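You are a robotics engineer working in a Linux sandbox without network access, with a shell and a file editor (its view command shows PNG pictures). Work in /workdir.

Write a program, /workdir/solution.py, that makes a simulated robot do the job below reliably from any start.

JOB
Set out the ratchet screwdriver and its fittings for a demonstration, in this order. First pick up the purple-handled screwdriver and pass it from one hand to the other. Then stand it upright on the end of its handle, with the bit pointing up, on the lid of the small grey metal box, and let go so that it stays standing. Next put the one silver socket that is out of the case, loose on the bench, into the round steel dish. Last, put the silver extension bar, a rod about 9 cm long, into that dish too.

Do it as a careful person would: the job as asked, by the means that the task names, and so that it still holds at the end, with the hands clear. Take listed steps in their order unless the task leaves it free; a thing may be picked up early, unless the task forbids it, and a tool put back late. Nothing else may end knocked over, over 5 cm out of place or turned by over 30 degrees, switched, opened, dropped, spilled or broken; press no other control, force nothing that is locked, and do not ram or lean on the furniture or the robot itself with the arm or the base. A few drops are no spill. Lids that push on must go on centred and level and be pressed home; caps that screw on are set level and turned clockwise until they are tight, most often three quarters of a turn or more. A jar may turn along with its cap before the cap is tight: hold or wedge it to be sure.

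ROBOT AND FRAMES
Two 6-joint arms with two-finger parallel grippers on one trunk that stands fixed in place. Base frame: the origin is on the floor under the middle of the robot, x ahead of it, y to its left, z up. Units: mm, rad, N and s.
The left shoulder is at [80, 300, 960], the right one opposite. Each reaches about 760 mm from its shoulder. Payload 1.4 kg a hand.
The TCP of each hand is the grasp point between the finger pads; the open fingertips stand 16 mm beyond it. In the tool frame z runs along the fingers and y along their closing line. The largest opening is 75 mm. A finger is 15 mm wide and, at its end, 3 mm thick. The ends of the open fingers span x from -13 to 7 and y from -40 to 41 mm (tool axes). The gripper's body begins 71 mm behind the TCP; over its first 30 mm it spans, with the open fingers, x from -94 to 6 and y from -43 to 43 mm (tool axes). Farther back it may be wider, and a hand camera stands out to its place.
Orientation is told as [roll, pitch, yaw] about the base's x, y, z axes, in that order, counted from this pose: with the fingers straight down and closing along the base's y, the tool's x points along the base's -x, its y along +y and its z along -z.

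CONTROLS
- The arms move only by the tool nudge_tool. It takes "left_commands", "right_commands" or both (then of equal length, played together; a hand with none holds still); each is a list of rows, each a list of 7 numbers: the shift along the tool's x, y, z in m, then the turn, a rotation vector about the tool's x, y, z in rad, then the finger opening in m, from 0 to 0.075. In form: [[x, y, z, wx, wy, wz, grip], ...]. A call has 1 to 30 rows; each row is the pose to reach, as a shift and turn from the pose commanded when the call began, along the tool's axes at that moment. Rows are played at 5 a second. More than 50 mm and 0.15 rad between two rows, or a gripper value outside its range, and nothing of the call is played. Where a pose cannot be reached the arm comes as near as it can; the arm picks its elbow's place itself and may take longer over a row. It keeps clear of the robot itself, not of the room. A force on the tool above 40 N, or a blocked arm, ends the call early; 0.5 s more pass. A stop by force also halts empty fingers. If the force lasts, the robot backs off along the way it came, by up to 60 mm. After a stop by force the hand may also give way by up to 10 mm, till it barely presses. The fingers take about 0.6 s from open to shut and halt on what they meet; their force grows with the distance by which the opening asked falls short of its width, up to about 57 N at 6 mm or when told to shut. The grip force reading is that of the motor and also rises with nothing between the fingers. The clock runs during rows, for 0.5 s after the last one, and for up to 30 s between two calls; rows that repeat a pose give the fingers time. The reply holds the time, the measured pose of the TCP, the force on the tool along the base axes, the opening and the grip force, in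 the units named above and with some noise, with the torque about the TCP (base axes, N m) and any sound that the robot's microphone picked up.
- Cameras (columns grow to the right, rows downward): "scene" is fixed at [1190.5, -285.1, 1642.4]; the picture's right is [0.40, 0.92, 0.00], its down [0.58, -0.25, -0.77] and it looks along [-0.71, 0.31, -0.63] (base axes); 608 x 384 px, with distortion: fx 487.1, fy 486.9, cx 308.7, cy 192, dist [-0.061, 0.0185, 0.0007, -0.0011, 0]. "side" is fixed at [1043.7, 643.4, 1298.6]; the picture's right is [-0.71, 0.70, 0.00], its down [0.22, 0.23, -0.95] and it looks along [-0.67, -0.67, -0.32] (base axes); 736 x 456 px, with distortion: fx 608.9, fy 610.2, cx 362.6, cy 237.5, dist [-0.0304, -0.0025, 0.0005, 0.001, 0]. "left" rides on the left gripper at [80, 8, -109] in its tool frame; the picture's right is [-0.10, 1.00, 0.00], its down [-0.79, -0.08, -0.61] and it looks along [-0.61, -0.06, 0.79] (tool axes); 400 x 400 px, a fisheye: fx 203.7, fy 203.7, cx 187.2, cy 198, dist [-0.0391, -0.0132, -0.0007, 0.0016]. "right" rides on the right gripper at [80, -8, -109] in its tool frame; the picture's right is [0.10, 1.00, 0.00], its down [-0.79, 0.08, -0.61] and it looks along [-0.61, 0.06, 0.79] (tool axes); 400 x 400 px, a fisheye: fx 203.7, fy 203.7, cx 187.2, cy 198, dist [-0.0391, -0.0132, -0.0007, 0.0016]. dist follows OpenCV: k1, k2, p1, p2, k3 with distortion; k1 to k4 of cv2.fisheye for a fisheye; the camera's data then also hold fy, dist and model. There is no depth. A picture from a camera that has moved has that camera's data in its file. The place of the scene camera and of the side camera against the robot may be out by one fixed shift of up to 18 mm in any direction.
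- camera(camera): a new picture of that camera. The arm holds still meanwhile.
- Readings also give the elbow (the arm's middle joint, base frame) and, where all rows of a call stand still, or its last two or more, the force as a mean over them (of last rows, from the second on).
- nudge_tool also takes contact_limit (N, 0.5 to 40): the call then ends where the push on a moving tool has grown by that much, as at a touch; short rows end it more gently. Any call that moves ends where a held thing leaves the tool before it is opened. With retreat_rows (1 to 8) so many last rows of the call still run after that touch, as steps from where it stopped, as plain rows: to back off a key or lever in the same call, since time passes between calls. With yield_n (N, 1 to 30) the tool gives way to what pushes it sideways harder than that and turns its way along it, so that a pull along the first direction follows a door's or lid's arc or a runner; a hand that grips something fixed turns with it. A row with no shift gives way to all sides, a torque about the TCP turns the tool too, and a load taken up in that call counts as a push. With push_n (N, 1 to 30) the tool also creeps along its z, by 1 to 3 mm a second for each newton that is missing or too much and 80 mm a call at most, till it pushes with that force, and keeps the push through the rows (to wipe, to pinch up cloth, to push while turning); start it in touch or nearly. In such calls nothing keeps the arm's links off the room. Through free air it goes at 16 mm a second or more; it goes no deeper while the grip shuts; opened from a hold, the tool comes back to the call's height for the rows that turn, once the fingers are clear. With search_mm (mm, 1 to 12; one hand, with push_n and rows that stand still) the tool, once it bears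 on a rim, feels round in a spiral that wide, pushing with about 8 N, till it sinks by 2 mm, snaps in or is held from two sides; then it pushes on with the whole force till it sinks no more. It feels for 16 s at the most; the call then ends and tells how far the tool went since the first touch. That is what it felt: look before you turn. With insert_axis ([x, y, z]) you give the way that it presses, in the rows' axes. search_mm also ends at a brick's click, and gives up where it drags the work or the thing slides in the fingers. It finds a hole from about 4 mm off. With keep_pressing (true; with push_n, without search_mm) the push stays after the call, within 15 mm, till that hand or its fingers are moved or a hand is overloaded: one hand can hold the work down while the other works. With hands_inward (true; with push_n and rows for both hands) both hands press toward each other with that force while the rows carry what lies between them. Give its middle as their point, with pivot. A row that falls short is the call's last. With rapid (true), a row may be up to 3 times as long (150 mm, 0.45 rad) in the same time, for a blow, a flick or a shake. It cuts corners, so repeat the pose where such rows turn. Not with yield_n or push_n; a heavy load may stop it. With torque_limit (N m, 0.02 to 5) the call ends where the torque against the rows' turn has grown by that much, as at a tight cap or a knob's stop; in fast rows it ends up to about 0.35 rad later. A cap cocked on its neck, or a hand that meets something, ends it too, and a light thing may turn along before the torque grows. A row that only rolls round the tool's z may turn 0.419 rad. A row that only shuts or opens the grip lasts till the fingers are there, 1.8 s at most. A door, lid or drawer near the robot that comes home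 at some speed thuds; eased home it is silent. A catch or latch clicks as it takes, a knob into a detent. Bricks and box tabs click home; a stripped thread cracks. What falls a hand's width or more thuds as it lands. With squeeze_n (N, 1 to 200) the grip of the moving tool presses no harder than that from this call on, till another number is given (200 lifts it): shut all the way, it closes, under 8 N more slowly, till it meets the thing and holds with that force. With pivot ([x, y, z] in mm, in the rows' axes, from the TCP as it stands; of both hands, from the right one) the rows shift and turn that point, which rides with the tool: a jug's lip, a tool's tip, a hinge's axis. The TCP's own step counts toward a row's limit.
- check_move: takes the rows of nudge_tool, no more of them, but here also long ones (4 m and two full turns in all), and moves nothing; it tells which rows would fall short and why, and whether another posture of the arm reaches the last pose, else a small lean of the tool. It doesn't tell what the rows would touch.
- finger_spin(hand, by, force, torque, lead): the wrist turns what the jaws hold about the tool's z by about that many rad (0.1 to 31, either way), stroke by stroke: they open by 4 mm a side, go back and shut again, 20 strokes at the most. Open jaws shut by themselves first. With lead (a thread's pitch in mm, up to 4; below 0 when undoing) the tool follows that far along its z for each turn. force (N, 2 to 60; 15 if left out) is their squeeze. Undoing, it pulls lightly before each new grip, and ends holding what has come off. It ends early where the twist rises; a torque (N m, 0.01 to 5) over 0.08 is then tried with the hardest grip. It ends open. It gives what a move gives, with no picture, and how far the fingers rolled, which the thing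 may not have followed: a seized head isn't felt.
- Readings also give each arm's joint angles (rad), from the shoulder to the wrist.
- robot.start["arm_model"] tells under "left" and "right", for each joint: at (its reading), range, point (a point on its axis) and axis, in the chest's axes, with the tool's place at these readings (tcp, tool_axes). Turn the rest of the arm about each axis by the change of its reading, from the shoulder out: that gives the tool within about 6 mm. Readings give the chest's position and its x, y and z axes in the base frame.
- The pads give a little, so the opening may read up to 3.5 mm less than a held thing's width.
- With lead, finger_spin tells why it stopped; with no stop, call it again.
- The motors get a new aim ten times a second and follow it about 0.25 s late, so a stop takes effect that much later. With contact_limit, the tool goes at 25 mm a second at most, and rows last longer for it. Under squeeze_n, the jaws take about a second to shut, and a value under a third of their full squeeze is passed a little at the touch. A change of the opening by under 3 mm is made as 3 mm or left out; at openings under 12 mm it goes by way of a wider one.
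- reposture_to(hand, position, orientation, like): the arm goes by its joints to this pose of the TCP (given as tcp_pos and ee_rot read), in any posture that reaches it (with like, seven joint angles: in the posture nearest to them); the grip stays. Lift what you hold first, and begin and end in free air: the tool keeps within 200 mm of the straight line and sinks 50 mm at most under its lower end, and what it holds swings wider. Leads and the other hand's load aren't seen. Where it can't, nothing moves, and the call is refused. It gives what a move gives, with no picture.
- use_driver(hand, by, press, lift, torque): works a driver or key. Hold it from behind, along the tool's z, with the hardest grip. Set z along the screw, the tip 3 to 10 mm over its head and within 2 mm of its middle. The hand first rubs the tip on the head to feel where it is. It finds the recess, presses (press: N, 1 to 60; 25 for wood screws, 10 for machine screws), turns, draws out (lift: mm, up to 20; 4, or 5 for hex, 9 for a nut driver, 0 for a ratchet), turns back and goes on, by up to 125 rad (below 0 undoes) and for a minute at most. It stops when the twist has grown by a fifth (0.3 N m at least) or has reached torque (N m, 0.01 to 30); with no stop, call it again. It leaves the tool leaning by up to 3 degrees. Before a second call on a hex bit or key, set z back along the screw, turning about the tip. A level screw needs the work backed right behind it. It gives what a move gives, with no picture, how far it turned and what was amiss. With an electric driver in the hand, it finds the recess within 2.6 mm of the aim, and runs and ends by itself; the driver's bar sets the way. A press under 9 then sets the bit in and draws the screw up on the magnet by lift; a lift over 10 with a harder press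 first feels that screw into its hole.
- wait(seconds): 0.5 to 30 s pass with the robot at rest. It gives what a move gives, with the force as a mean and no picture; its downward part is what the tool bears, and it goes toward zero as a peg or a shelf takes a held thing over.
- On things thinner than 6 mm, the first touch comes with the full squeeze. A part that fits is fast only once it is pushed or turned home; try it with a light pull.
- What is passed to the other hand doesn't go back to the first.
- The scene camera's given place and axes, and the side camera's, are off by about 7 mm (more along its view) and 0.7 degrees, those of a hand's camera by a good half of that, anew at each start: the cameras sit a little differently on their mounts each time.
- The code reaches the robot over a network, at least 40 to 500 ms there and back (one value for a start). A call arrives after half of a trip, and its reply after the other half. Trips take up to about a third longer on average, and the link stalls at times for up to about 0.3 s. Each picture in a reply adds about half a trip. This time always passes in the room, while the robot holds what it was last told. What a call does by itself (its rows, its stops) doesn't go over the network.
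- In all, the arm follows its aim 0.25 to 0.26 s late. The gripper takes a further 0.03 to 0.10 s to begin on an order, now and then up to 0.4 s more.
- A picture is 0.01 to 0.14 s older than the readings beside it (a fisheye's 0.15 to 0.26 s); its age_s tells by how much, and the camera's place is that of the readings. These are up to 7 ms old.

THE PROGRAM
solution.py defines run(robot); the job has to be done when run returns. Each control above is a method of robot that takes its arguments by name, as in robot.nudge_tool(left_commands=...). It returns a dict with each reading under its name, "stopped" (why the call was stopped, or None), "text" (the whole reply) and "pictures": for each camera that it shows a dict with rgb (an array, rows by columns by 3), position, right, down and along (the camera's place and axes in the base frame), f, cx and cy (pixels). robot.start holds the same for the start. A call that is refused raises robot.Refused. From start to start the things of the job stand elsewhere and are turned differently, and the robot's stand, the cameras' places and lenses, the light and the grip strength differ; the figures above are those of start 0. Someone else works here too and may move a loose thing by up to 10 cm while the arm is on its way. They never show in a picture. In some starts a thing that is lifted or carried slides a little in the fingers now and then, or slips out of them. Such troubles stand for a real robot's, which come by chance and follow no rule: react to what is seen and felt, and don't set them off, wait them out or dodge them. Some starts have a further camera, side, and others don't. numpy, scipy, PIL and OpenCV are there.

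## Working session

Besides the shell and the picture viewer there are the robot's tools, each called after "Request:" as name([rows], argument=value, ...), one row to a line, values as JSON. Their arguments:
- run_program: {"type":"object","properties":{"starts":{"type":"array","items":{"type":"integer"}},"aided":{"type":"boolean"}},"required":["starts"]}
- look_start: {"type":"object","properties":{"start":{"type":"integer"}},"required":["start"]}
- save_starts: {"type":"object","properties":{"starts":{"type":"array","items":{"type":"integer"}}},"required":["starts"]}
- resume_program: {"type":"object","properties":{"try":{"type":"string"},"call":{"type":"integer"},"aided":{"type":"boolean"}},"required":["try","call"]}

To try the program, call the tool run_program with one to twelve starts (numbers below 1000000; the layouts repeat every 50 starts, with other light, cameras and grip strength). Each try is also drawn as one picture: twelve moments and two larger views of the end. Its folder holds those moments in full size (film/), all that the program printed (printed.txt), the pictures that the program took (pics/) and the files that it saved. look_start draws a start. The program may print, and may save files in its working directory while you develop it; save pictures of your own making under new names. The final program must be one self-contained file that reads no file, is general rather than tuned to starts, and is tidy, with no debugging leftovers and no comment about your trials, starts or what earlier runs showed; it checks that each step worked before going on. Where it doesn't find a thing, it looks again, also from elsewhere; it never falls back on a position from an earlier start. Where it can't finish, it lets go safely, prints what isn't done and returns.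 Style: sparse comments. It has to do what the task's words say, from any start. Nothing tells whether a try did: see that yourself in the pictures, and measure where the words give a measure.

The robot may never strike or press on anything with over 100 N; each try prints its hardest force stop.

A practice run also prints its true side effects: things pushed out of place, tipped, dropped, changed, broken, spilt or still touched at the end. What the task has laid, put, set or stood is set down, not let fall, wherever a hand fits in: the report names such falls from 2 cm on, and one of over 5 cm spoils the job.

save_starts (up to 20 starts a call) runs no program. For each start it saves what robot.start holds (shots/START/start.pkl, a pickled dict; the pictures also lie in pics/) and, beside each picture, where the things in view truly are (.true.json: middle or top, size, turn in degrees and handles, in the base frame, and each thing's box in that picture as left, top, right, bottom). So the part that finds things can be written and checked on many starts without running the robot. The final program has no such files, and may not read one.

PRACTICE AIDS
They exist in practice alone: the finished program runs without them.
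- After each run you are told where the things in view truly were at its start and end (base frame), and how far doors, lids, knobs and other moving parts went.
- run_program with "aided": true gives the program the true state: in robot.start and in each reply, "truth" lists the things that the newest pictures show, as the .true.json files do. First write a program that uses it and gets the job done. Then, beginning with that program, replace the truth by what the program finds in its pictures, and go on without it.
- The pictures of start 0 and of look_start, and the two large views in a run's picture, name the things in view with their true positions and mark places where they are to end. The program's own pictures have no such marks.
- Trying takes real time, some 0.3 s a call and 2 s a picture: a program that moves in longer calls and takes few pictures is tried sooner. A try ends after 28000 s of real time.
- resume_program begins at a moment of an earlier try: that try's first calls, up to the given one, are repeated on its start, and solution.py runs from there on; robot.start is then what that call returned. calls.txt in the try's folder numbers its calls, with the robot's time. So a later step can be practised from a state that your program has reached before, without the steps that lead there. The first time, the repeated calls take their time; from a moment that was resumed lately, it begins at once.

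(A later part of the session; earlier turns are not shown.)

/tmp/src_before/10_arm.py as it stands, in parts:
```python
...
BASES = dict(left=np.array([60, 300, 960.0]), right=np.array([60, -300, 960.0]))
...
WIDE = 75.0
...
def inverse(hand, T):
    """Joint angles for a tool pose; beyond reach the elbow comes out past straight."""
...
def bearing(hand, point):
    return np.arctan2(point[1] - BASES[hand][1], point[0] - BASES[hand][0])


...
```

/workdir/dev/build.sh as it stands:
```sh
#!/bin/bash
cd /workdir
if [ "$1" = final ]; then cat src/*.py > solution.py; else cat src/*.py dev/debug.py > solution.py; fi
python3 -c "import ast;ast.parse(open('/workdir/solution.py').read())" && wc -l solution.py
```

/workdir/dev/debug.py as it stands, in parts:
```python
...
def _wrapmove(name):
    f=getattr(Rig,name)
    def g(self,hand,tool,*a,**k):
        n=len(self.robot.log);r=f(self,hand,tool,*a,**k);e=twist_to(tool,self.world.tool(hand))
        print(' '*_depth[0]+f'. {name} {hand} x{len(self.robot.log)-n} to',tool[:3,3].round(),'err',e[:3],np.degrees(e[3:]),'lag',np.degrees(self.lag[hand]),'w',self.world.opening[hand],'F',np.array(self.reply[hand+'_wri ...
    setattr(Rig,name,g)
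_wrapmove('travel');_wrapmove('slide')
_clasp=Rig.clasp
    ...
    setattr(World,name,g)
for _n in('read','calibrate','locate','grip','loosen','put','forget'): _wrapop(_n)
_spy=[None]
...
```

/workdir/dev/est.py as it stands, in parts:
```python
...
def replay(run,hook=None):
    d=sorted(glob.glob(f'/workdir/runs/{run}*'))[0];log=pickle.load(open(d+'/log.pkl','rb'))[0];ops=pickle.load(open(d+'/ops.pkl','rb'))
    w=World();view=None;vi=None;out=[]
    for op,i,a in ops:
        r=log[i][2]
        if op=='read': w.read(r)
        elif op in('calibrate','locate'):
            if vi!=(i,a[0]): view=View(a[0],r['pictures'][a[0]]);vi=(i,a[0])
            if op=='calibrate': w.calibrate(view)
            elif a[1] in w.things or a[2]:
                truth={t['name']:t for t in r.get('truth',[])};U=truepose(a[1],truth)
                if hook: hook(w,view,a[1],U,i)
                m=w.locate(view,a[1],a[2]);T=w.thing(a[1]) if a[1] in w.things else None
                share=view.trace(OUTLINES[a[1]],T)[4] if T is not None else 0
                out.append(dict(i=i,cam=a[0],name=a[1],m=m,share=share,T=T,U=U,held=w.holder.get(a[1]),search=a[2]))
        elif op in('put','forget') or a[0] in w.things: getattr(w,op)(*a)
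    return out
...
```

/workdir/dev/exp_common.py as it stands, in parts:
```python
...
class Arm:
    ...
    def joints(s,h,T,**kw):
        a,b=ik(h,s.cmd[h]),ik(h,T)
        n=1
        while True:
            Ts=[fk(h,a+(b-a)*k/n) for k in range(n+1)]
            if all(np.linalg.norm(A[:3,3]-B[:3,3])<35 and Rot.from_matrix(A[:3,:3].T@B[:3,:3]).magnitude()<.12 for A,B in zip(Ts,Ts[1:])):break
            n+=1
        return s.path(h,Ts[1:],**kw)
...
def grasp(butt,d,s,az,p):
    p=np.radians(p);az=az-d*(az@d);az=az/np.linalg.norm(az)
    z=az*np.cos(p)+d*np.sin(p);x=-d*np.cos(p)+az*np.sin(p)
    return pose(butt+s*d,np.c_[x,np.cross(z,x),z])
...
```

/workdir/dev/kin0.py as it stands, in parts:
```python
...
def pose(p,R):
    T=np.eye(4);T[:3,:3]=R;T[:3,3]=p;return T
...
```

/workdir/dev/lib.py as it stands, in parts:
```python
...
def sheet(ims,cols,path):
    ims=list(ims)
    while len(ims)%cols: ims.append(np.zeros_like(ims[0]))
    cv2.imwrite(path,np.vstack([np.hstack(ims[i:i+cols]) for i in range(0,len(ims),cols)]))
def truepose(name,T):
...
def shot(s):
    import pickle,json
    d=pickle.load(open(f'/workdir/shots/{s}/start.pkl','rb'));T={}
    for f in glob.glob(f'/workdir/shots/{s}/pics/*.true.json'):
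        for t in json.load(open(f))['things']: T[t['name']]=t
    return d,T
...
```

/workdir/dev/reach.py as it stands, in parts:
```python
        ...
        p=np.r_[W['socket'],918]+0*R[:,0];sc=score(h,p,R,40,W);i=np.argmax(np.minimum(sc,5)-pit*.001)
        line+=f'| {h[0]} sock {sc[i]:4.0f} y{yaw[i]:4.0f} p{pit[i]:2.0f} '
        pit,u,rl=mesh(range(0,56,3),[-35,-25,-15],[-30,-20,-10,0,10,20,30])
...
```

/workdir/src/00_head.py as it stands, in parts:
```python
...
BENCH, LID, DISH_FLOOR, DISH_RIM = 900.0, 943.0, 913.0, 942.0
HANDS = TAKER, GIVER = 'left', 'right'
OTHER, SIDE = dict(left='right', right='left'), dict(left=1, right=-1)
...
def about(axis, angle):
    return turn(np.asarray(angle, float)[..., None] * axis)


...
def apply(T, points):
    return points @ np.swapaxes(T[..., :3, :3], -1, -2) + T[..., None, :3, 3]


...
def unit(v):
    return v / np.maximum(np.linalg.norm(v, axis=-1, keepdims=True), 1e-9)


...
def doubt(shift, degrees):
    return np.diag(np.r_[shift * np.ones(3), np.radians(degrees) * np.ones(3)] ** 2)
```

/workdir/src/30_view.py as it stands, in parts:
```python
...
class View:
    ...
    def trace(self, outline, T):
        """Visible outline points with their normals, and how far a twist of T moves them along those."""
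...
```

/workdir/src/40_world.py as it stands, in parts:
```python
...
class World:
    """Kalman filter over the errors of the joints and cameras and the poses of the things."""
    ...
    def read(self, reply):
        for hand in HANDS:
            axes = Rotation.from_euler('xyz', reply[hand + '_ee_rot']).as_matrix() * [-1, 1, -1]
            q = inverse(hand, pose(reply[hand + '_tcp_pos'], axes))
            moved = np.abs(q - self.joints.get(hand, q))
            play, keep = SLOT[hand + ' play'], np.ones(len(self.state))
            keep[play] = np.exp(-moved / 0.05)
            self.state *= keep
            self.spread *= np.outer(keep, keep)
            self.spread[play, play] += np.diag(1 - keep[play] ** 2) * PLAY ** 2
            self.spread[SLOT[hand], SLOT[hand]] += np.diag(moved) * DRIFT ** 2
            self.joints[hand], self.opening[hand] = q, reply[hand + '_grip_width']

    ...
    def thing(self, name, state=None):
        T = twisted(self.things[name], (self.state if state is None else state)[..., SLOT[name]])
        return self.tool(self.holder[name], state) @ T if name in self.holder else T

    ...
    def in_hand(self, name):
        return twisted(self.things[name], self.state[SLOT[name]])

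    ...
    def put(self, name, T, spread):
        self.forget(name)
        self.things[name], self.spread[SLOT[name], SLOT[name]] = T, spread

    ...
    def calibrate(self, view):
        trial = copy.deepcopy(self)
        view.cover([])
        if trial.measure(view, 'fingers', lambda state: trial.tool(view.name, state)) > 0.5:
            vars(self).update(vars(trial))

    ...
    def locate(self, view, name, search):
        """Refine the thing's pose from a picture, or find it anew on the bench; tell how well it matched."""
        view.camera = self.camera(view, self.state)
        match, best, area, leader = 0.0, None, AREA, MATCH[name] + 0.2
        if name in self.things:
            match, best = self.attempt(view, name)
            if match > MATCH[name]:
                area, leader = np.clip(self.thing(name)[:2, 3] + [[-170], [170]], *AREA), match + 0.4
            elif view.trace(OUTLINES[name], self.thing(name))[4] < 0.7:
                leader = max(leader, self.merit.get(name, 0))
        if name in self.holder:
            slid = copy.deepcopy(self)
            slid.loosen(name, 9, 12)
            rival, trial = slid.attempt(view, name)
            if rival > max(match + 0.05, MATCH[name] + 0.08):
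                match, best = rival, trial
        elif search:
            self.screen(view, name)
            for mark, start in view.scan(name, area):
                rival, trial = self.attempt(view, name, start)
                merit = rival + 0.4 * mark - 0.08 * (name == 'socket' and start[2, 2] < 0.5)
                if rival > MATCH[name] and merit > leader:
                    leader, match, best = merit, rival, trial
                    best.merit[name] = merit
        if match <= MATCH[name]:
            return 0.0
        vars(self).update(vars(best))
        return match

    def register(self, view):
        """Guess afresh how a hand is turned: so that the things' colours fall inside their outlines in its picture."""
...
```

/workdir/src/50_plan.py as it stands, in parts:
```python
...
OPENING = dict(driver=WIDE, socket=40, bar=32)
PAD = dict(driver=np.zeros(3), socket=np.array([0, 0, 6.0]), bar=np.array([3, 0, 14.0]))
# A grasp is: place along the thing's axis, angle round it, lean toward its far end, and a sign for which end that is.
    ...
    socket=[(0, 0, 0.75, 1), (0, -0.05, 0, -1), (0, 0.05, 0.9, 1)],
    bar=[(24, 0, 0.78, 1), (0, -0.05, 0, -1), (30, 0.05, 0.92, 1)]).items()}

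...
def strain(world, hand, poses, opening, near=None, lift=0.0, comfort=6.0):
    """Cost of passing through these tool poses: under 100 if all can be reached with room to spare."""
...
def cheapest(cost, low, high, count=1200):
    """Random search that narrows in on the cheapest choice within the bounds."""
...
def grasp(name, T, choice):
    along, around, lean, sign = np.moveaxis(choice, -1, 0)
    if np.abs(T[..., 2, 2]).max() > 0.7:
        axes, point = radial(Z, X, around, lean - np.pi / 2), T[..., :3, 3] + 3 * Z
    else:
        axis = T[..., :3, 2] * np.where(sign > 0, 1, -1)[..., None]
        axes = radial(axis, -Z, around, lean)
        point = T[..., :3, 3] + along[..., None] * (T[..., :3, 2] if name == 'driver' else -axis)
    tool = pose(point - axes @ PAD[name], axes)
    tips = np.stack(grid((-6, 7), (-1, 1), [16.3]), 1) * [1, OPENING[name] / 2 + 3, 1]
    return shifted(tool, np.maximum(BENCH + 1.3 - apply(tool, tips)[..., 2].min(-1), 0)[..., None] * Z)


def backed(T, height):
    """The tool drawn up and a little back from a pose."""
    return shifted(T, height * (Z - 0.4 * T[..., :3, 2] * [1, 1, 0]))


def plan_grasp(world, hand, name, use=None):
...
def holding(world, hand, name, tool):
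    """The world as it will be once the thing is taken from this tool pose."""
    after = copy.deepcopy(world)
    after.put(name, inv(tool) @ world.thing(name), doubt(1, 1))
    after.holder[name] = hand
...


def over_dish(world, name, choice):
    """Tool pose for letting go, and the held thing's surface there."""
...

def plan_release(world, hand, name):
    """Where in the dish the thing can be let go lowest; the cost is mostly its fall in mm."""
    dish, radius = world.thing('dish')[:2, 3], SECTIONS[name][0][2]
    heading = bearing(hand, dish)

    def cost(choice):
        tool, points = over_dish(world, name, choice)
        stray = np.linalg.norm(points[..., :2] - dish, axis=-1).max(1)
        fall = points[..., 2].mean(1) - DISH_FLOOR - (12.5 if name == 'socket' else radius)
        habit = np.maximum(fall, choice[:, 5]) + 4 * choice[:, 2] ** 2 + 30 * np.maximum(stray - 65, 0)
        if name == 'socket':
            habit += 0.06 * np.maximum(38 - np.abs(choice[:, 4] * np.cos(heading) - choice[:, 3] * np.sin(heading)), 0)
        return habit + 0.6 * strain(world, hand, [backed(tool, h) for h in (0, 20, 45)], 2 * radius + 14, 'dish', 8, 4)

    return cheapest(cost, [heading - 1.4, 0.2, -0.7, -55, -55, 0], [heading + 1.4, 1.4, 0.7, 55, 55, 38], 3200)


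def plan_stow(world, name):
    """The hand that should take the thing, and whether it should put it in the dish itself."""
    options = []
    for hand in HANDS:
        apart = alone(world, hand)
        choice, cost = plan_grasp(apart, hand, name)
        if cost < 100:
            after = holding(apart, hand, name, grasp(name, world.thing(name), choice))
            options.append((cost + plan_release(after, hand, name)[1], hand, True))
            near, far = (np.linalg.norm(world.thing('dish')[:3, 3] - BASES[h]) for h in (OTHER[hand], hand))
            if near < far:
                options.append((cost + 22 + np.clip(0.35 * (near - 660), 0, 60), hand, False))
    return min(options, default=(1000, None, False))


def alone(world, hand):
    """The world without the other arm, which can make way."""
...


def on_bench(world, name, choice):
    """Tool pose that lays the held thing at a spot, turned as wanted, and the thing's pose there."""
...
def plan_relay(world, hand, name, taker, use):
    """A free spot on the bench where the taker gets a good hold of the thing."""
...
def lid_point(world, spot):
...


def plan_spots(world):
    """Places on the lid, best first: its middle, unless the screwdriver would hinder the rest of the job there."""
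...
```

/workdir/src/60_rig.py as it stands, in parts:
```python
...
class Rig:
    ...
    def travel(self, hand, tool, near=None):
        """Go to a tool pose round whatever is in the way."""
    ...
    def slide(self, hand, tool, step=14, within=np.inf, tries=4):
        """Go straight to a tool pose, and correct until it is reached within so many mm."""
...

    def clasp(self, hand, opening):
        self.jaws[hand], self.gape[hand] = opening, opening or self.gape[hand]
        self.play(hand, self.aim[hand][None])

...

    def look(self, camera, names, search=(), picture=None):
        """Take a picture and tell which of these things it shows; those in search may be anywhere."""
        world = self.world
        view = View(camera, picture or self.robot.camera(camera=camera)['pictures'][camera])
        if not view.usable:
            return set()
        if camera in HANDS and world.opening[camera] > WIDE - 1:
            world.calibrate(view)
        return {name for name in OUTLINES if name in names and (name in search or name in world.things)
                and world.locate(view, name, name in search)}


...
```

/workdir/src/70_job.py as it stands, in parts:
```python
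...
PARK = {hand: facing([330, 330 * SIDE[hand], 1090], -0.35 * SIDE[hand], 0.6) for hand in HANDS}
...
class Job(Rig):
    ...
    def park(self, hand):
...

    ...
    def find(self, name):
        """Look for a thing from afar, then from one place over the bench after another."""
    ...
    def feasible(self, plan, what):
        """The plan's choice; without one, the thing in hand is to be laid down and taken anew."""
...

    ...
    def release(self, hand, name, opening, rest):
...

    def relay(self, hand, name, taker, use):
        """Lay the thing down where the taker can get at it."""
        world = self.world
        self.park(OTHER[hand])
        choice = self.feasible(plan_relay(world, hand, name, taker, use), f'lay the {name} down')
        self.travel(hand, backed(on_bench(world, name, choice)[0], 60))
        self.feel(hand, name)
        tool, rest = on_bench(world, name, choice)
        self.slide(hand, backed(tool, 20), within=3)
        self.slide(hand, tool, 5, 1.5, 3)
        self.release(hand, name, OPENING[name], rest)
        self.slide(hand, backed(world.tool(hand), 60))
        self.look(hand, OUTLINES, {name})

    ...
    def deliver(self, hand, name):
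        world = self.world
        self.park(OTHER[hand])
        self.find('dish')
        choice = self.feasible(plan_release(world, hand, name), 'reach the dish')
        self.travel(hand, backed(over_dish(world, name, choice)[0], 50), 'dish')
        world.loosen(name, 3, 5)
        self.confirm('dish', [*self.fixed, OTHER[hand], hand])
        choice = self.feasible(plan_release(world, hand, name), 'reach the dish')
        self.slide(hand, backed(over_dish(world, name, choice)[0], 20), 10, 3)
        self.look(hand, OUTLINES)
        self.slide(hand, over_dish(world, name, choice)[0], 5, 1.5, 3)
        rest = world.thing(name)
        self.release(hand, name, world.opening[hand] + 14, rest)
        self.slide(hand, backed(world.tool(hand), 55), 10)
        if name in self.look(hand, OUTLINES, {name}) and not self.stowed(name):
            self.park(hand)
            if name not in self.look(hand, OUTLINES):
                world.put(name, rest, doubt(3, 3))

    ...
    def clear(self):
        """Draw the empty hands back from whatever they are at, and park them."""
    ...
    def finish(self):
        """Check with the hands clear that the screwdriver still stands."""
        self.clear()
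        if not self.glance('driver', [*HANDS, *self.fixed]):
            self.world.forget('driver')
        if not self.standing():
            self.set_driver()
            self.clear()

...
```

```bash
cd /workdir; for r in 013_start5 013_start6; do echo $r; grep -B9 -A8 "^Trouble" runs/$r/trace.txt | grep -v "TEXT\|clasp" | sed -E 's/ \| (box|dish|driver|bar) [^|]*//g; s/lag \[[^]]*\]//; s/ +/ /g' | cut -c1-150; done
```

```text
013_start5
 o 76 scene| dish 0.84 [ 7.9 8.1 -0.1] | socket 0.61 [10.9 4.9 0.4] 0.3s
 o 77 side| dish 0.78 [ 7.9 8. -0.1] | socket 0.67 [11. 4.8 0.3] 0.3s
 * plan_stow 1.9 left True
 [77 t137] pick left socket dish
 . travel right x1 to [ 330. -330. 1090.] err [ 0.3 -0. 5.3] [-0.8 -0.9 -0.2] w 75.0 F [ 3. -0. 3.]
 * plan_grasp [ 0. -0.61 0.75 1. ] 0.0
 . travel left x2 to [526. -26. 980.] err [-0.2 6.8 5.8] [ 0.2 -0.5 0.3] w 39.6 F [-5. 3. -2.]
 o 82 left| dish 0.81 [ 8. 8.2 -0.1]| bar 0.63 [10.6 5.2 -0.6] | socket 0.54 [10. 1.5 0.2] 0.4s
Trouble: the socket is seen to lie elsewhere.
[82 t159] clear
 . slide left x1 to [ 514. -9. 1040.] err [ 1.6 -1.3 -10.9] [0.5 1.2 0. ] w 39.6 F [-1. 1. -2.]
 . travel left x2 to [ 330. 330. 1090.] err [-0.5 -2.2 6.6] [ 0.2 -1.5 -0.4] w 39.6 F [0. 1. 1.]
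[86 t173] stow socket
 [86 t173] find socket
 o 87 scene| dish 0.84 [ 7.9 8.1 -0.1] | socket 0.61 [10.9 2.3 -0.1] 0.2s
 o 88 side| dish 0.78 [ 7.9 8.1 -0.1] | socket 0.68 [11.3 2.5 -0.1] 0.3s
013_start6
 o 77 scene| dish 0.83 [-8.2 -3. -0.3] | socket 0.63 [-10.6 -1.2 0.1] 0.3s
 o 78 side| dish 0.77 [-8.4 -3.1 -0.3] | socket 0.70 [-10.7 -1.3 0.2] 0.3s
 * plan_stow 10.1 left True
 [78 t128] pick left socket dish
 . travel right x1 to [ 330. -330. 1090.] err [ 2.8 -0.6 1.1] [-0.8 -0.8 -0.4] w 75.0 F [3. 0. 2.]
 * plan_grasp [ 0. -0.74 0.75 1. ] 0.0
 . travel left x2 to [429. -39. 980.] err [-2.4 2.2 4.9] [-0.3 -0.5 -0.4] w 40.0 F [-3. 2. -1.]
 o 83 left| dish 0.78 [-8.4 -3.1 -0.3]| bar 0.66 [-11.6 -3.6 -0.2] | socket 0.63 [-7.1 1.3 -0. ] 0.6s
Trouble: the socket is seen to lie elsewhere.
[83 t147] clear
 . slide left x1 to [ 413. -28. 1041.] err [ 1.2 -0.7 -13.7] [1.2 1.3 0.1] w 40.0 F [-0. -1. -3.]
 . travel left x1 to [ 330. 330. 1090.] err [-0.4 1.5 10.2] [ 0.3 -1.8 0.7] w 40.0 F [-0. -2. 1.]
[86 t158] stow socket
 [86 t158] find socket
 o 87 scene| dish 0.85 [-8.4 -3.1 -0.3] | socket 0.63 [-7.3 -0.6 0. ] 0.3s
 o 88 side| dish 0.77 [-8.5 -3.2 -0.3] | socket 0.00 [-7.4 -0.7 0. ] 0.2s
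```

```bash
cd /workdir; export OMP_NUM_THREADS=1; cat > /tmp/a.py <<'E'
import pickle,glob
exec(open('dev/lib.py').read())
for run,idx in(('013_start5',(77,82,87,88)),('013_start6',(78,83,87,88))):
    log,worlds=pickle.load(open(f'runs/{run}/log.pkl','rb'))
    for i,c,v in worlds:
        if i in idx:
            w=World();vars(w).update(v);print(run,i,c,w.thing('socket')[:3,3],w.thing('socket')[:3,2],w.merit)
E
python3 /tmp/a.py; python3 dev/pts.py socket 45 5 013_start5:82 013_start6:83; cat dev/pts.py
```

```text
013_start5 77 side [542.97 -38.19 912.78] [-0. -0.  1.] {'box': np.float32(1.0308015), 'dish': np.float32(1.2290621), 'bar': np.float32(0.9421171), 'socket': np.float64(0.9151517152786255)}
013_start5 82 left [456.02 -37.47 912.66] [0. 0. 1.] {'box': np.float32(1.0308015), 'dish': np.float32(1.2290621), 'bar': np.float32(0.9421171), 'socket': np.float64(0.8797443509101868)}
013_start5 87 scene [456.94 -36.68 912.44] [0. 0. 1.] {'box': np.float32(1.0308015), 'dish': np.float32(1.2290621), 'bar': np.float32(0.9421171), 'socket': np.float64(0.8797443509101868)}
013_start5 88 side [457.34 -36.45 912.42] [0. 0. 1.] {'box': np.float32(1.0308015), 'dish': np.float32(1.2290621), 'bar': np.float32(0.9421171), 'socket': np.float64(0.8797443509101868)}
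013_start6 78 side [444.31 -52.29 912.68] [-0. -0.  1.] {'box': np.float32(0.98922396), 'dish': np.float32(1.2123568), 'bar': np.float32(0.92628294), 'socket': np.float64(0.8979266881942749)}
013_start6 83 left [394.92 -95.71 912.48] [0. 0. 1.] {'box': np.float32(0.98922396), 'dish': np.float32(1.2123568), 'bar': np.float32(0.92628294), 'socket': np.float64(0.9561125040054321)}
013_start6 87 scene [394.65 -97.65 912.5 ] [0. 0. 1.] {'box': np.float32(0.98922396), 'dish': np.float32(1.2123568), 'bar': np.float32(0.92628294), 'socket': np.float64(0.9561125040054321)}
013_start6 88 side [394.6  -97.68 912.51] [0. 0. 1.] {'box': np.float32(0.98922396), 'dish': np.float32(1.2123568), 'bar': np.float32(0.92628294), 'socket': np.float64(0.9561125040054321)}
# usage: pts.py RUN idx,.. NAME [half k] -> outline points coloured by their match (green good, red bad)
exec(open('dev/lib.py').read())
import pickle
def marks(view,name,T,half=70,k=4,label=''):
    uv,normal,colour,jac,share=view.trace(OUTLINES[name],T)[:5]
    im=cv2.resize(view.lens['rgb'][:,:,::-1],None,fx=k,fy=k,interpolation=cv2.INTER_CUBIC)
    if len(uv):
        place,weight=view.edges(uv,normal,colour,2);m=(weight*np.exp(-.5*(place/.7)**2)).max(1)
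        for u,v in zip(uv,m): cv2.circle(im,tuple(((u+.5)*k-.5).round().astype(int)),2,(0,int(255*min(1,2*v)),int(255*min(1,2-2*v))),-1)
    u=view.project(apply(T,np.vstack(skin(name))).mean(0)[None])[0]
    im=cv2.getRectSubPix(im,(2*half*k,2*half*k),tuple(map(float,u*k)));cv2.putText(im,label,(5,18),0,.6,(0,255,255),1);return im
if __name__=='__main__':
    name=sys.argv[1];half=int(sys.argv[2]);k=int(sys.argv[3]);ims=[]
    for spec in sys.argv[4:]:
        run,idx=spec.split(':');log,worlds=pickle.load(open(sorted(glob.glob(f'/workdir/runs/{run}*'))[0]+'/log.pkl','rb'))
        for i in map(int,idx.split(',')):
            j,c,v=[x for x in worlds if x[0]==i][-1];w=World();vars(w).update(v)
            view=View(c,log[i][2]['pictures'][c]);T=w.thing(name);w.screen(view,name,T)
            ims.append(marks(view,name,T,half,k,f'{run} {i} {c}'))
    sheet(ims,min(len(ims),3),'/tmp/show.png')
```

View /tmp/show.png

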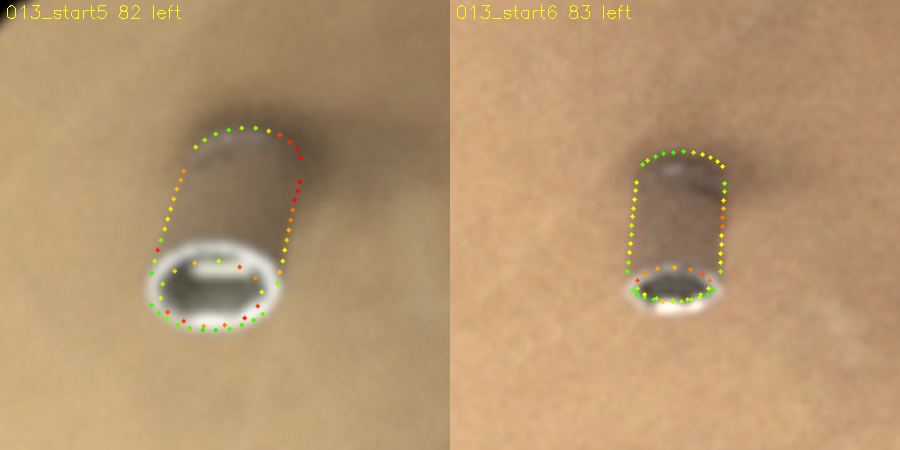

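```bash
cd /workdir; cat dev/t_false.py dev/t_reg.py dev/t_static.py
```

```text
# usage: t_false.py RUN.. -> match levels of true fits and of fits from a displaced prior
exec(open('dev/est.py').read().split("if __name__")[0])
rng=np.random.default_rng(1);false={n:[] for n in OUTLINES};true={n:[] for n in OUTLINES}
def hook(w,view,name,U,i):
    if name not in w.things or name in w.holder or view.name not in HANDS: return
    view.camera=w.camera(view,w.state)
    m,t=w.attempt(view,name)
    if m==0: return
    true[name].append((m,run,i))
    for _ in range(2):
        v=copy.deepcopy(w);a=rng.uniform(0,6.3);d=rng.uniform(15,100)
        if name=='driver' and rng.random()<.5: a=rng.choice([0,np.pi])
        v.things[name]=shifted(v.things[name],d*np.array([np.cos(a),np.sin(a),0]))
        m,t2=v.attempt(view,name)
        cam=lambda x:inv(x.camera(view,x.state))@x.thing(name)
        if m and np.linalg.norm(cam(t2)[:3,3]-cam(t)[:3,3])>8: false[name].append((m,run,i,round(d)))
for run in sys.argv[1:]: replay(run,hook)
for n in OUTLINES:
    print(n,'true',len(true[n]),np.percentile([x[0] for x in true[n]],[0,2,5,10,25,50]),[(round(x[0],2),*x[1:]) for x in sorted(true[n])[:6]])
    print('   false',len(false[n]),np.percentile([x[0] for x in false[n]],[50,75,90,95,98,100]),[(round(x[0],2),*x[1:]) for x in sorted(false[n])[-5:]])
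# first-look registration under large joint errors; usage: t_reg.py SEED static(0/1) RUN..
exec(open('dev/lib.py').read())
import pickle,time
rng=np.random.default_rng(int(sys.argv[1]));static=int(sys.argv[2])
def rel(w,h,T):
    return inv(w.tool(h))@w.thing(T)
for run in sys.argv[3:]:
    log,worlds=pickle.load(open(sorted(glob.glob(f'/workdir/runs/{run}*'))[0]+'/log.pkl','rb'))
    truth={t['name']:t for r in [log[0][2]] for t in r['truth']};line=run
    for trial in range(3):
        w=World();w.read(log[0][2])
        for c,p in log[0][2]['pictures'].items():
            v=View(c,p)
            if c in HANDS: w.calibrate(v)
            elif v.usable and static:
                for n in OUTLINES: w.locate(v,n,True)
        cams=[i for i,l in enumerate(log) if l[0]=='camera'][:2]
        for l in log[1:cams[0]]: w.read(l[2])
        line+=' ||'
        D={}
        for h in HANDS:
            d=rng.normal(size=6)*np.radians([.7,1,1,2.2,1.6,2.6])
            while trial and not 6<np.degrees(np.hypot(d[1:4].sum(),d[4]))<9: d=rng.normal(size=6)*np.radians([.7,1,1,2.2,1.6,2.6])
            D[h]=np.radians(ref[h])-d if trial else np.zeros(6)
        Q=dict(w.joints)
        for h in HANDS: w.joints[h]=Q[h]+D[h]
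        for i in cams:
            h=log[i][1]['camera'];v=View(h,log[i][2]['pictures'][h]);v.stated=forward(h,w.joints[h])@inv(forward(h,Q[h]))@v.stated
            w.calibrate(v);t0=time.time();w.register(v);tt=time.time()-t0
            m=[w.locate(v,n,True) for n in OUTLINES];line+=f' {sum(x>0 for x in m)}'
        off={h:np.degrees(w.offset(h)+D[h]) for h in HANDS}
        if not trial: ref=off;line+=' '+' '.join(str(np.round([o[0],o[1:4].sum(),o[4],o[5]],1)) for o in off.values())
        else: line+=' d '+' '.join('%.1f'%np.hypot((off[h]-ref[h])[1:4].sum(),(off[h]-ref[h])[4]) for h in HANDS)
        line+=' e%.0f'%max(np.linalg.norm(w.thing(n)[:3,3]-truepose(n,truth)[:3,3]) if n in w.things else 999 for n in OUTLINES)
    print(" ".join(line.split()),"%.1fs"%tt,flush=True)
exec(open('dev/lib.py').read())
import time
bad=0
for s in map(int,sys.argv[1:]):
    d,T=shot(s);line=f'{s:2d}'
    for c in('scene','side'):
        if c not in d['pictures']: continue
        w=World();w.read(d);v=View(c,d['pictures'][c]);line+=' ||'
        if not v.usable: continue
        for n in('box','dish','driver','bar','socket'):
            m=w.locate(v,n,True);tp=truepose(n,T)
            e=np.linalg.norm(w.thing(n)[:3,3]-tp[:3,3]) if m else 0
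            ang=np.degrees(np.arccos(np.clip(w.thing(n)[:3,2]@tp[:3,2],-1,1))) if m else 0
            if n=='driver' or not m or e>45 or ang>20: line+=f' {n[:2]} {m:.2f}'+(f'!{e:.0f}' if e>45 else 'r' if ang>20 else '')
    print(line,flush=True)
```

Request:
save_starts(starts=[50,51,52,53,54,55,56,57,58,59,1060,2061,3062,40063,50064,600065,700066,812367,923468,999969])

```text
shots/50: start.pkl, pics/000_scene.true.json, pics/000_right.true.json, pics/000_left.true.json, pics/000_side.true.json
shots/51: start.pkl, pics/000_scene.true.json, pics/000_right.true.json, pics/000_left.true.json, pics/000_side.true.json
shots/52: start.pkl, pics/000_scene.true.json, pics/000_right.true.json, pics/000_left.true.json, pics/000_side.true.json
shots/53: start.pkl, pics/000_scene.true.json, pics/000_right.true.json, pics/000_left.true.json, pics/000_side.true.json
shots/54: start.pkl, pics/000_scene.true.json, pics/000_right.true.json, pics/000_left.true.json, pics/000_side.true.json
shots/55: start.pkl, pics/000_scene.true.json, pics/000_right.true.json, pics/000_left.true.json, pics/000_side.true.json
shots/56: start.pkl, pics/000_scene.true.json, pics/000_right.true.json, pics/000_left.true.json, pics/000_side.true.json
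shots/57: start.pkl, pics/000_scene.true.json, pics/000_right.true.json, pics/000_left.true.json, pics/000_side.true.json
shots/58: start.pkl, pics/000_scene.true.json, pics/000_right.true.json, pics/000_left.true.json, pics/000_side.true.json
shots/59: start.pkl, pics/000_scene.true.json, pics/000_right.true.json, pics/000_left.true.json, pics/000_side.true.json
shots/1060: start.pkl, pics/000_scene.true.json, pics/000_right.true.json, pics/000_left.true.json, pics/000_side.true.json
shots/2061: start.pkl, pics/000_scene.true.json, pics/000_right.true.json, pics/000_left.true.json, pics/000_side.true.json
shots/3062: start.pkl, pics/000_scene.true.json, pics/000_right.true.json, pics/000_left.true.json, pics/000_side.true.json
shots/40063: start.pkl, pics/000_scene.true.json, pics/000_right.true.json, pics/000_left.true.json, pics/000_side.true.json
shots/50064: start.pkl, pics/000_scene.true.json, pics/000_right.true.json, pics/000_left.true.json, pics/000_side.true.json
shots/600065: start.pkl, pics/000_scene.true.json, pics/000_right.true.json, pics/000_left.true.json, pics/000_side.true.json
shots/700066: start.pkl, pics/000_scene.true.json, pics/000_right.true.json, pics/000_left.true.json, pics/000_side.true.json
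shots/812367: start.pkl, pics/000_scene.true.json, pics/000_right.true.json, pics/000_left.true.json, pics/000_side.true.json
shots/923468: start.pkl, pics/000_scene.true.json, pics/000_right.true.json, pics/000_left.true.json, pics/000_side.true.json
shots/999969: start.pkl, pics/000_scene.true.json, pics/000_right.true.json, pics/000_left.true.json, pics/000_side.true.json
```

```bash
cd /workdir; export OMP_NUM_THREADS=1; python3 dev/t_static.py 50 51 52 53 54 55 56 57 58 59 1060 2061 3062 40063 50064 600065 700066 812367 923468 999969; python3 - <<'E'
exec(open('dev/lib.py').read())
ims=[]
for s in (50,51,52,53,54,55,56,57,58,59,1060,2061,3062,40063,50064,600065,700066,812367,923468,999969):
    d,T=shot(s)
    im=np.hstack([cv2.resize(d['pictures'][c]['rgb'][:,:,::-1],(190,120),interpolation=cv2.INTER_AREA) for c in('scene','side')]);cv2.putText(im,str(s),(3,12),0,.4,(0,255,255));ims.append(im)
sheet(ims,4,'/tmp/show.png')
E
```

```text
50 || dr 0.65 || dr 0.69
51 || dr 0.70 || dr 0.73 ba 0.58r
52 || dr 0.61 || bo 0.00 dr 0.67 so 0.00
53 || dr 0.65 || dr 0.60 so 0.00
54 || dr 0.55 ba 0.58r || dr 0.66
55 || dr 0.56 ba 0.59r || dr 0.73
56 || dr 0.73 || dr 0.51
57 || dr 0.53 so 0.00 || dr 0.69
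58 || dr 0.64 ba 0.64r || bo 0.00 dr 0.56
59 || dr 0.57 ba 0.62r || dr 0.65 so 0.00
1060 || bo 0.00 dr 0.52 || dr 0.64
2061 || dr 0.61 || dr 0.62 ba 0.65r
3062 || dr 0.57 || bo 0.00 dr 0.63
40063 || dr 0.63 || dr 0.74
50064 || dr 0.60 || bo 0.00 dr 0.46
600065 || dr 0.73 || dr 0.68
700066 || dr 0.60 || bo 0.00 dr 0.46
812367 || dr 0.65 || dr 0.78 ba 0.65r
923468 || dr 0.63 ba 0.76r || dr 0.70 so 0.00
999969 || bo 0.00 dr 0.54 ba 0.69r || bo 0.00 dr 0.59
```

View /tmp/show.png

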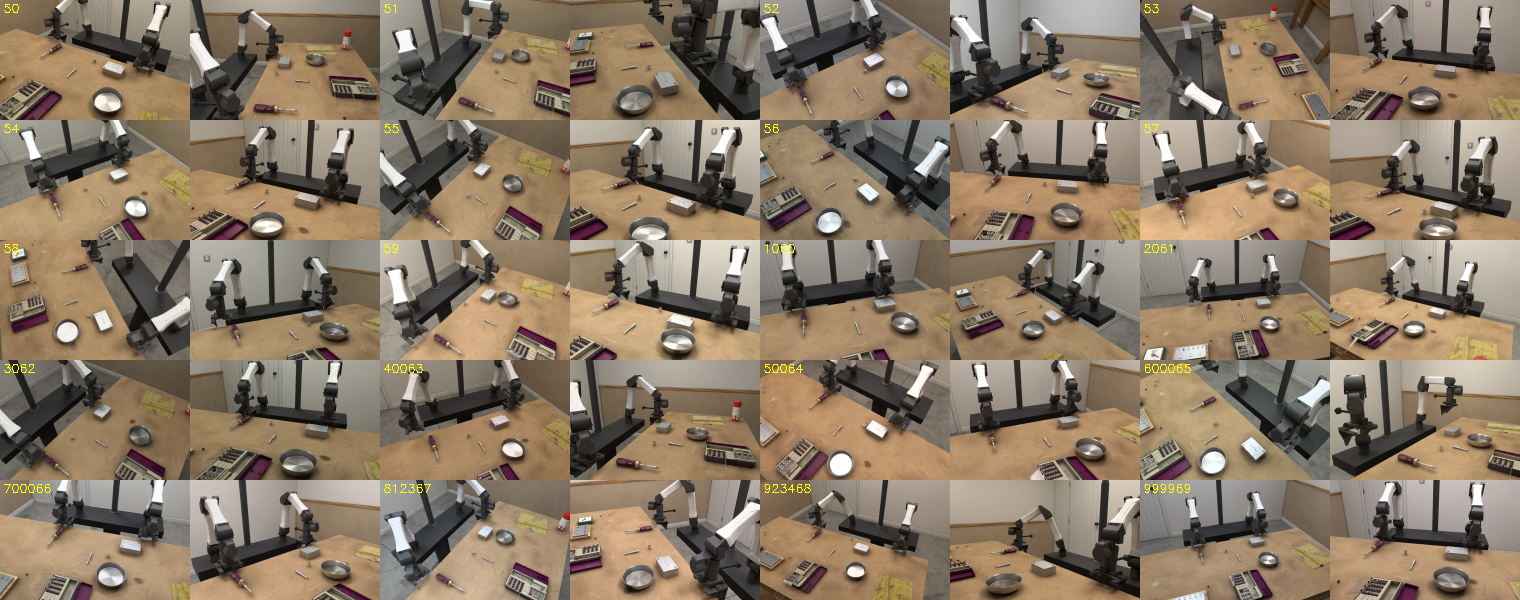

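```bash
cd /workdir; export OMP_NUM_THREADS=1; python3 - <<'E'
import re
def sub(path,a,b,n=1):
    s=open(path).read();assert s.count(a)>=1,(path,a);open(path,'w').write(s.replace(a,b) if n==0 else s.replace(a,b,n))
sub('src/60_rig.py','''    def look(self, camera, names, search=(), picture=None):
        """Take a picture and tell which of these things it shows; those in search may be anywhere."""
        world = self.world
        view = View(camera, picture or self.robot.camera(camera=camera)['pictures'][camera])
        if not view.usable:
            return set()
        if camera in HANDS and world.opening[camera] > WIDE - 1:
            world.calibrate(view)
''','''    def look(self, camera, names, search=(), picture=None, afresh=False):
        """Take a picture and tell which of these things it shows; those in search may be anywhere."""
        world = self.world
        view = View(camera, picture or self.robot.camera(camera=camera)['pictures'][camera])
        if not view.usable:
            return set()
        if camera in HANDS and world.opening[camera] > WIDE - 1:
            world.calibrate(view)
        if afresh and len(world.things) > 1:
            world.register(view)
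''')
sub('src/60_rig.py','''    def clasp(self, hand, opening):''','''    def lower(self, hand, tool):
        """Go down to a tool pose and never back up, since the joints' friction makes that jerky."""
        for _ in range(3):
            self.slide(hand, tool, 5)
            if self.world.tool(hand)[2, 3] < tool[2, 3] + 1.5:
                return

    def clasp(self, hand, opening):''')
sub('src/70_job.py','''        for hand in HANDS:
            self.park(hand)
        for hand in HANDS:
            self.look(hand, OUTLINES, OUTLINES)
        for name in OUTLINES:
            if name not in self.world.things:
                self.find(name)
''','''        self.take_stock()
        for name in OUTLINES:
            if name not in self.world.things:
                self.find(name)

    def take_stock(self):
        for hand in HANDS:
            self.park(hand)
        for camera in self.fixed:
            self.look(camera, OUTLINES, OUTLINES)
        for hand in HANDS:
            self.look(hand, OUTLINES, OUTLINES, afresh=True)
''')
sub('src/70_job.py','''                    self.clear()
                step(*arguments)''','''                    self.clear()
                if attempt in (3, 6) and not self.world.holder:
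                    self.take_stock()
                step(*arguments)''')
sub('src/40_world.py','''                merit = rival + 0.4 * mark - 0.08 * (name == 'socket' and start[2, 2] < 0.5)
''','''                merit = rival + 0.4 * mark - 0.08 * (name == 'socket' and start[2, 2] < 0.5)
                merit -= 0.3 * (1 - view.trace(OUTLINES[name], start)[4])
''')
sub('src/40_world.py','''leader = max(leader, self.merit.get(name, 0))''','''leader = max(leader, self.merit.get(name, 0) + 0.05)''')
sub('dev/debug.py',"for _n in('read','calibrate','locate',","for _n in('read','calibrate','register','locate',")
sub('dev/debug.py',"_wrapmove('travel');_wrapmove('slide')","_wrapmove('travel');_wrapmove('slide')")
sub('dev/est.py',"elif op in('calibrate','locate'):","elif op in('calibrate','locate','register'):")
sub('dev/est.py',"            if op=='calibrate': w.calibrate(view)\n","            if op!='locate': getattr(w,op)(view)\n")
E
cat > dev/t_rel.py <<'E'
# plan socket and bar releases on true layouts
exec(open('dev/lib.py').read())
for s in map(int,sys.argv[1:]):
    d,T=shot(s);w=World();w.read(d)
    for n in OUTLINES: w.put(n,truepose(n,T),doubt(1,1))
    for h in HANDS: w.joints[h]=inverse(h,PARK[h])
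    spot=plan_spots(w)[0];w.put('driver',pose(lid_point(w,spot)),doubt(1,1));dish=w.thing('dish')[:3,3]
    line=f'{s:2d} D {[int(np.linalg.norm(dish[:2]-BASES[h][:2])) for h in HANDS]} {spot[0]:3d}'
    for n in('socket','bar'):
        cost,h,direct=plan_stow(w,n);line+=f' | {h[0]}'
        if not direct:
            a=alone(w,h);c,_=plan_grasp(a,h,n);u=holding(a,h,n,grasp(n,w.thing(n),c));u.joints[h]=inverse(h,grasp(n,w.thing(n),c));u.joints[OTHER[h]]=w.joints[OTHER[h]]
            c,_=plan_relay(u,h,n,OTHER[h],None);w.put(n,on_bench(u,n,c)[1],doubt(1,1));h=OTHER[h];line+='>'+h[0]
        a=alone(w,h);c,_=plan_grasp(a,h,n);u=holding(a,h,n,grasp(n,w.thing(n),c));c,v=plan_release(u,h,n)
        tool,pts=over_dish(u,n,c);P=tool@u.in_hand(n);fall=P[2,3]-DISH_FLOOR-(12.5 if n=='socket' else 6);b=bearing(h,dish);o=about(Z,-b)@(P[:3,3]-dish)
        line+=f' cost {v:3.0f} fall {fall:3.0f} low {c[5]:2.0f} pitch {c[1]:.2f} roll {c[2]:5.2f} off {o[0]:3.0f} {o[1]:3.0f} r {np.linalg.norm(pts[:,:2]-dish[:2],axis=1).max():.0f}'
        if n=='bar': line+=f' gap {np.linalg.norm(apply(P,np.linspace(-44,44,20)[:,None]*Z)[:,:2]-w.thing("socket")[:2,3],axis=1).min():.0f}'
        w.put(n,pose([*P[:2,3],DISH_FLOOR+12.5]),doubt(1,1))
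    print(line,flush=True)
E
python3 dev/t_rel.py 3 4 6 8 11 12 13 14 18 25 26 0 9
```

```text
 3 D [769, 812]   0 | l cost  28 fall  26 low 23 pitch 1.14 roll  0.46 off -46  23 r 64 | r>l cost  37 fall  34 low 23 pitch 1.15 roll  0.53 off -22 -13 r 60 gap 13
 4 D [726, 831]  26 | l cost  14 fall  13 low 11 pitch 1.04 roll  0.10 off -36  25 r 56 | l cost  27 fall  26 low 21 pitch 1.02 roll  0.40 off -20   5 r 64 gap 6
 6 D [734, 815]   0 | l cost  12 fall   9 low  7 pitch 1.02 roll -0.07 off -37 -11 r 50 | r>l cost  20 fall  19 low  9 pitch 1.02 roll  0.17 off -11  22 r 62 gap 35
 8 D [684, 749] -26 | l cost   4 fall   3 low  0 pitch 0.96 roll  0.04 off -16  22 r 40 | r cost  24 fall  24 low 12 pitch 1.05 roll  0.06 off -19   6 r 64 gap 21
11 D [726, 811]   0 | l cost  14 fall  12 low 10 pitch 1.04 roll  0.23 off -29  32 r 54 | r>l cost  22 fall  20 low 10 pitch 1.01 roll -0.11 off -19  -1 r 63 gap 30
12 D [746, 906]  26 | l cost  24 fall  21 low 19 pitch 1.09 roll -0.21 off -47   8 r 60 | l cost  33 fall  31 low 24 pitch 1.09 roll -0.70 off  -7  24 r 55 gap 2
13 D [721, 754]   0 | l cost  12 fall  11 low  9 pitch 1.01 roll  0.10 off -34  20 r 51 | r cost  28 fall  26 low 14 pitch 1.06 roll -0.16 off -20   4 r 64 gap 34
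14 D [747, 855]   0 | l cost  30 fall  28 low 25 pitch 1.18 roll -0.53 off -39  22 r 59 | l cost  39 fall  36 low 28 pitch 1.16 roll  0.59 off -27  -2 r 65 gap 4
18 D [708, 760]   0 | l cost   4 fall   2 low  0 pitch 0.96 roll -0.05 off -25  -7 r 37 | r cost  32 fall  31 low 19 pitch 1.10 roll -0.38 off -21  -0 r 65 gap 13
25 D [770, 756]   0 | r cost  21 fall  19 low 16 pitch 1.08 roll -0.11 off -49 -17 r 64 | r cost  32 fall  31 low 20 pitch 1.12 roll -0.48 off -11  17 r 54 gap 18
26 D [735, 859]  26 | l cost  14 fall  12 low 10 pitch 1.03 roll  0.09 off -38  18 r 54 | l cost  26 fall  22 low 17 pitch 1.07 roll -0.59 off  -3 -10 r 52 gap 36
 0 D [661, 840]   0 | l cost   1 fall   1 low  0 pitch 0.88 roll  0.01 off  -5 -37 r 46 | r>l cost   1 fall   1 low  0 pitch 0.74 roll -0.00 off -11   1 r 56 gap 38
 9 D [586, 717]   0 | l cost   1 fall   0 low  0 pitch 0.78 roll  0.00 off   7  40 r 49 | r cost  14 fall  13 low  5 pitch 0.96 roll -0.12 off  -8  -7 r 54 gap 16
```

```bash
cd /workdir; export OMP_NUM_THREADS=1; cat > dev/ed.py <<'E'
def sub(path,a,b):
    path='/workdir/src/'+path if '/' not in path else path
    s=open(path).read();assert s.count(a)==1,(path,s.count(a),a);open(path,'w').write(s.replace(a,b))
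def between(path,a,b,new):
    path='/workdir/src/'+path if '/' not in path else path
    s=open(path).read();i=s.index(a);j=s.index(b,i+1) if b else len(s);open(path,'w').write(s[:i]+new+s[j:])
E
python3 - <<'E'
exec(open('dev/ed.py').read())
between('50_plan.py','def plan_release','def plan_stow','''def plan_release(world, hand, name):
    """Where in the dish the thing can be let go lowest; the cost is mostly its fall in mm."""
    dish, held = world.thing('dish')[:2, 3], world.in_hand(name)
    heading = bearing(hand, dish)

    def cost(choice):
        tool, points = over_dish(world, name, choice)
        T = tool @ held
        fall = np.maximum(T[:, 2, 3] - DISH_FLOOR - RESTS[name], choice[:, 5])
        habit = fall + 3 * choice[:, 2] ** 2 + 100 * np.maximum(np.abs(tool[:, 2, 1]) - 0.8, 0)
        if name == 'socket':
            habit += 10 * np.maximum(np.linalg.norm(points[..., :2] - dish, axis=-1).max(1) - 64, 0)
            habit += 0.15 * np.maximum(38 - np.abs((T[:, :2, 3] - dish) @ [-np.sin(heading), np.cos(heading)]), 0)
        else:
            line = T[:, None, :2, 3] + unit(T[:, None, :2, 2]) * np.linspace(-45, 45, 13)[:, None]
            habit += 2 * np.maximum(np.linalg.norm(line - dish, axis=-1).max(1) + 0.25 * fall - 61, 0)
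            if 'socket' in world.things:
                habit += 0.6 * np.maximum(28 - np.linalg.norm(line - world.thing('socket')[:2, 3], axis=-1).min(1), 0)
        return habit + 0.6 * strain(world, hand, [backed(tool, h) for h in (0, 20, 45)], LETTING_GO[name], 'dish', 8, 4)

    return cheapest(cost, [heading - 1.2, 0.2, -1.3, -55, -55, 0], [heading + 1.2, 1.45, 1.3, 55, 55, 36], 4000)


''')
sub('50_plan.py','''PAD = dict(driver=np.zeros(3), socket=np.array([0, 0, 6.0]), bar=np.array([3, 0, 14.0]))''','''LETTING_GO, RESTS = dict(socket=31, bar=24), dict(socket=12.5, bar=6)
PAD = dict(driver=np.zeros(3), socket=np.array([0, 0, 9.0]), bar=np.array([3, 0, 14.0]))''')
sub('50_plan.py','T[..., :3, 3] + 3 * Z','T[..., :3, 3] + 5 * Z')
sub('50_plan.py','bar=[(24, 0, 0.78, 1), (0, -0.05, 0, -1), (30, 0.05, 0.92, 1)]','bar=[(29, 0, 0.8, 1), (0, -0.05, 0, -1), (32, 0.05, 0.92, 1)]')
E
(python3 dev/t_rel.py 3 4 6 8 11 12 13 > /tmp/a.txt &  python3 dev/t_rel.py 14 18 25 26 0 9 > /tmp/b.txt; wait); cat /tmp/a.txt /tmp/b.txt
```

```text
 3 D [769, 812]   0 | l cost  27 fall  24 low 22 pitch 1.18 roll  0.53 off -38  31 r 61 | r>l cost  34 fall  29 low 28 pitch 1.10 roll -1.11 off -14  12 r 53 gap 31
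 4 D [726, 831]  26 | l cost  11 fall   9 low  7 pitch 1.03 roll  0.10 off -33  25 r 53 | l cost  25 fall  21 low 18 pitch 1.01 roll -0.98 off  -1   2 r 46 gap 34
 6 D [734, 815]   0 | l cost  11 fall   7 low  5 pitch 1.02 roll  0.31 off -33  32 r 55 | r>l cost  18 fall  16 low  8 pitch 1.00 roll -0.01 off  -9  -1 r 54 gap 31
 8 D [684, 749] -26 | l cost   2 fall   2 low  0 pitch 0.98 roll  0.19 off   2  38 r 48 | r cost  24 fall  17 low  7 pitch 0.96 roll -1.30 off -19  15 r 54 gap 38
11 D [726, 811]   0 | l cost  11 fall  11 low  9 pitch 1.05 roll  0.26 off -24  37 r 54 | r>l cost  23 fall  23 low 13 pitch 1.04 roll -0.16 off  -7   3 r 52 gap 31
12 D [746, 906]  26 | l cost  20 fall  20 low 17 pitch 1.10 roll  0.09 off -38  36 r 64 | l cost  31 fall  28 low 27 pitch 1.05 roll -1.01 off -11   8 r 54 gap 37
13 D [721, 754]   0 | l cost   9 fall   6 low  5 pitch 1.01 roll  0.16 off -27  29 r 50 | r cost  29 fall  26 low 25 pitch 1.03 roll  1.02 off -12 -15 r 51 gap 51
14 D [747, 855]   0 | l cost  27 fall  25 low 22 pitch 1.16 roll -0.45 off -37  29 r 61 | l cost  38 fall  31 low 31 pitch 1.14 roll -1.07 off -10   8 r 55 gap 28
18 D [708, 760]   0 | l cost   3 fall   2 low  0 pitch 0.99 roll  0.31 off -16  37 r 50 | r cost  32 fall  29 low 29 pitch 1.07 roll  1.00 off -13 -12 r 52 gap 56
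25 D [770, 756]   0 | r cost  18 fall  15 low 13 pitch 1.08 roll  0.17 off -44  26 r 63 | r cost  27 fall  20 low 11 pitch 0.99 roll -1.30 off -19  13 r 52 gap 29
26 D [735, 859]  26 | l cost  12 fall  10 low  7 pitch 1.05 roll  0.25 off -29  31 r 53 | l cost  22 fall  20 low 12 pitch 1.02 roll -0.03 off -10  -1 r 54 gap 29
 0 D [661, 840]   0 | l cost   1 fall   1 low  0 pitch 0.86 roll -0.04 off  -7 -38 r 48 | r>l cost   1 fall   1 low  0 pitch 0.75 roll  0.00 off  -3   6 r 49 gap 44
 9 D [586, 717]   0 | l cost   0 fall   0 low  0 pitch 0.75 roll  0.00 off   1  38 r 47 | r cost  12 fall  11 low  4 pitch 0.97 roll -0.10 off   1 -11 r 47 gap 29
```

```bash
cd /workdir; export OMP_NUM_THREADS=1; python3 - <<'E'
exec(open('dev/ed.py').read())
sub('50_plan.py','''        habit = fall + 3 * choice[:, 2] ** 2 + 100 * np.maximum(np.abs(tool[:, 2, 1]) - 0.8, 0)
''','''        habit = fall + 3 * choice[:, 2] ** 2 + 1.5 * np.abs(inverse(hand, tool)[:, 5] - world.joints[hand][5])
''')
sub('50_plan.py','[heading - 1.2, 0.2, -1.3, -55, -55, 0], [heading + 1.2, 1.45, 1.3, 55, 55, 36], 4000)','[heading - 1.2, 0.2, -1.2, -55, -55, 0], [heading + 1.2, 1.4, 1.2, 55, 55, 36], 4000)')
between('70_job.py','''        choice = self.feasible(plan_release(world, hand, name), 'reach the dish')
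        self.slide(hand, backed(over''','''        if name in self.look(hand, OUTLINES, {name}) and not self.stowed''','''        choice = self.feasible(plan_release(world, hand, name), 'reach the dish')
        self.travel(hand, backed(over_dish(world, name, choice)[0], 30), 'dish')
        self.slide(hand, backed(over_dish(world, name, choice)[0], 18), 10, 4)
        self.look(hand, OUTLINES)
        self.lower(hand, over_dish(world, name, choice)[0])
        rest = world.thing(name)
        rest[2, 3] = DISH_FLOOR + RESTS[name]
        self.release(hand, name, LETTING_GO[name], rest)
        self.slide(hand, backed(world.tool(hand), 60), 10)
''')
sub('70_job.py','''        self.slide(hand, tool, 5, 1.5, 3)
''','''        self.lower(hand, tool)
''')
E
dev/build.sh
```

```text
1618 solution.py
```

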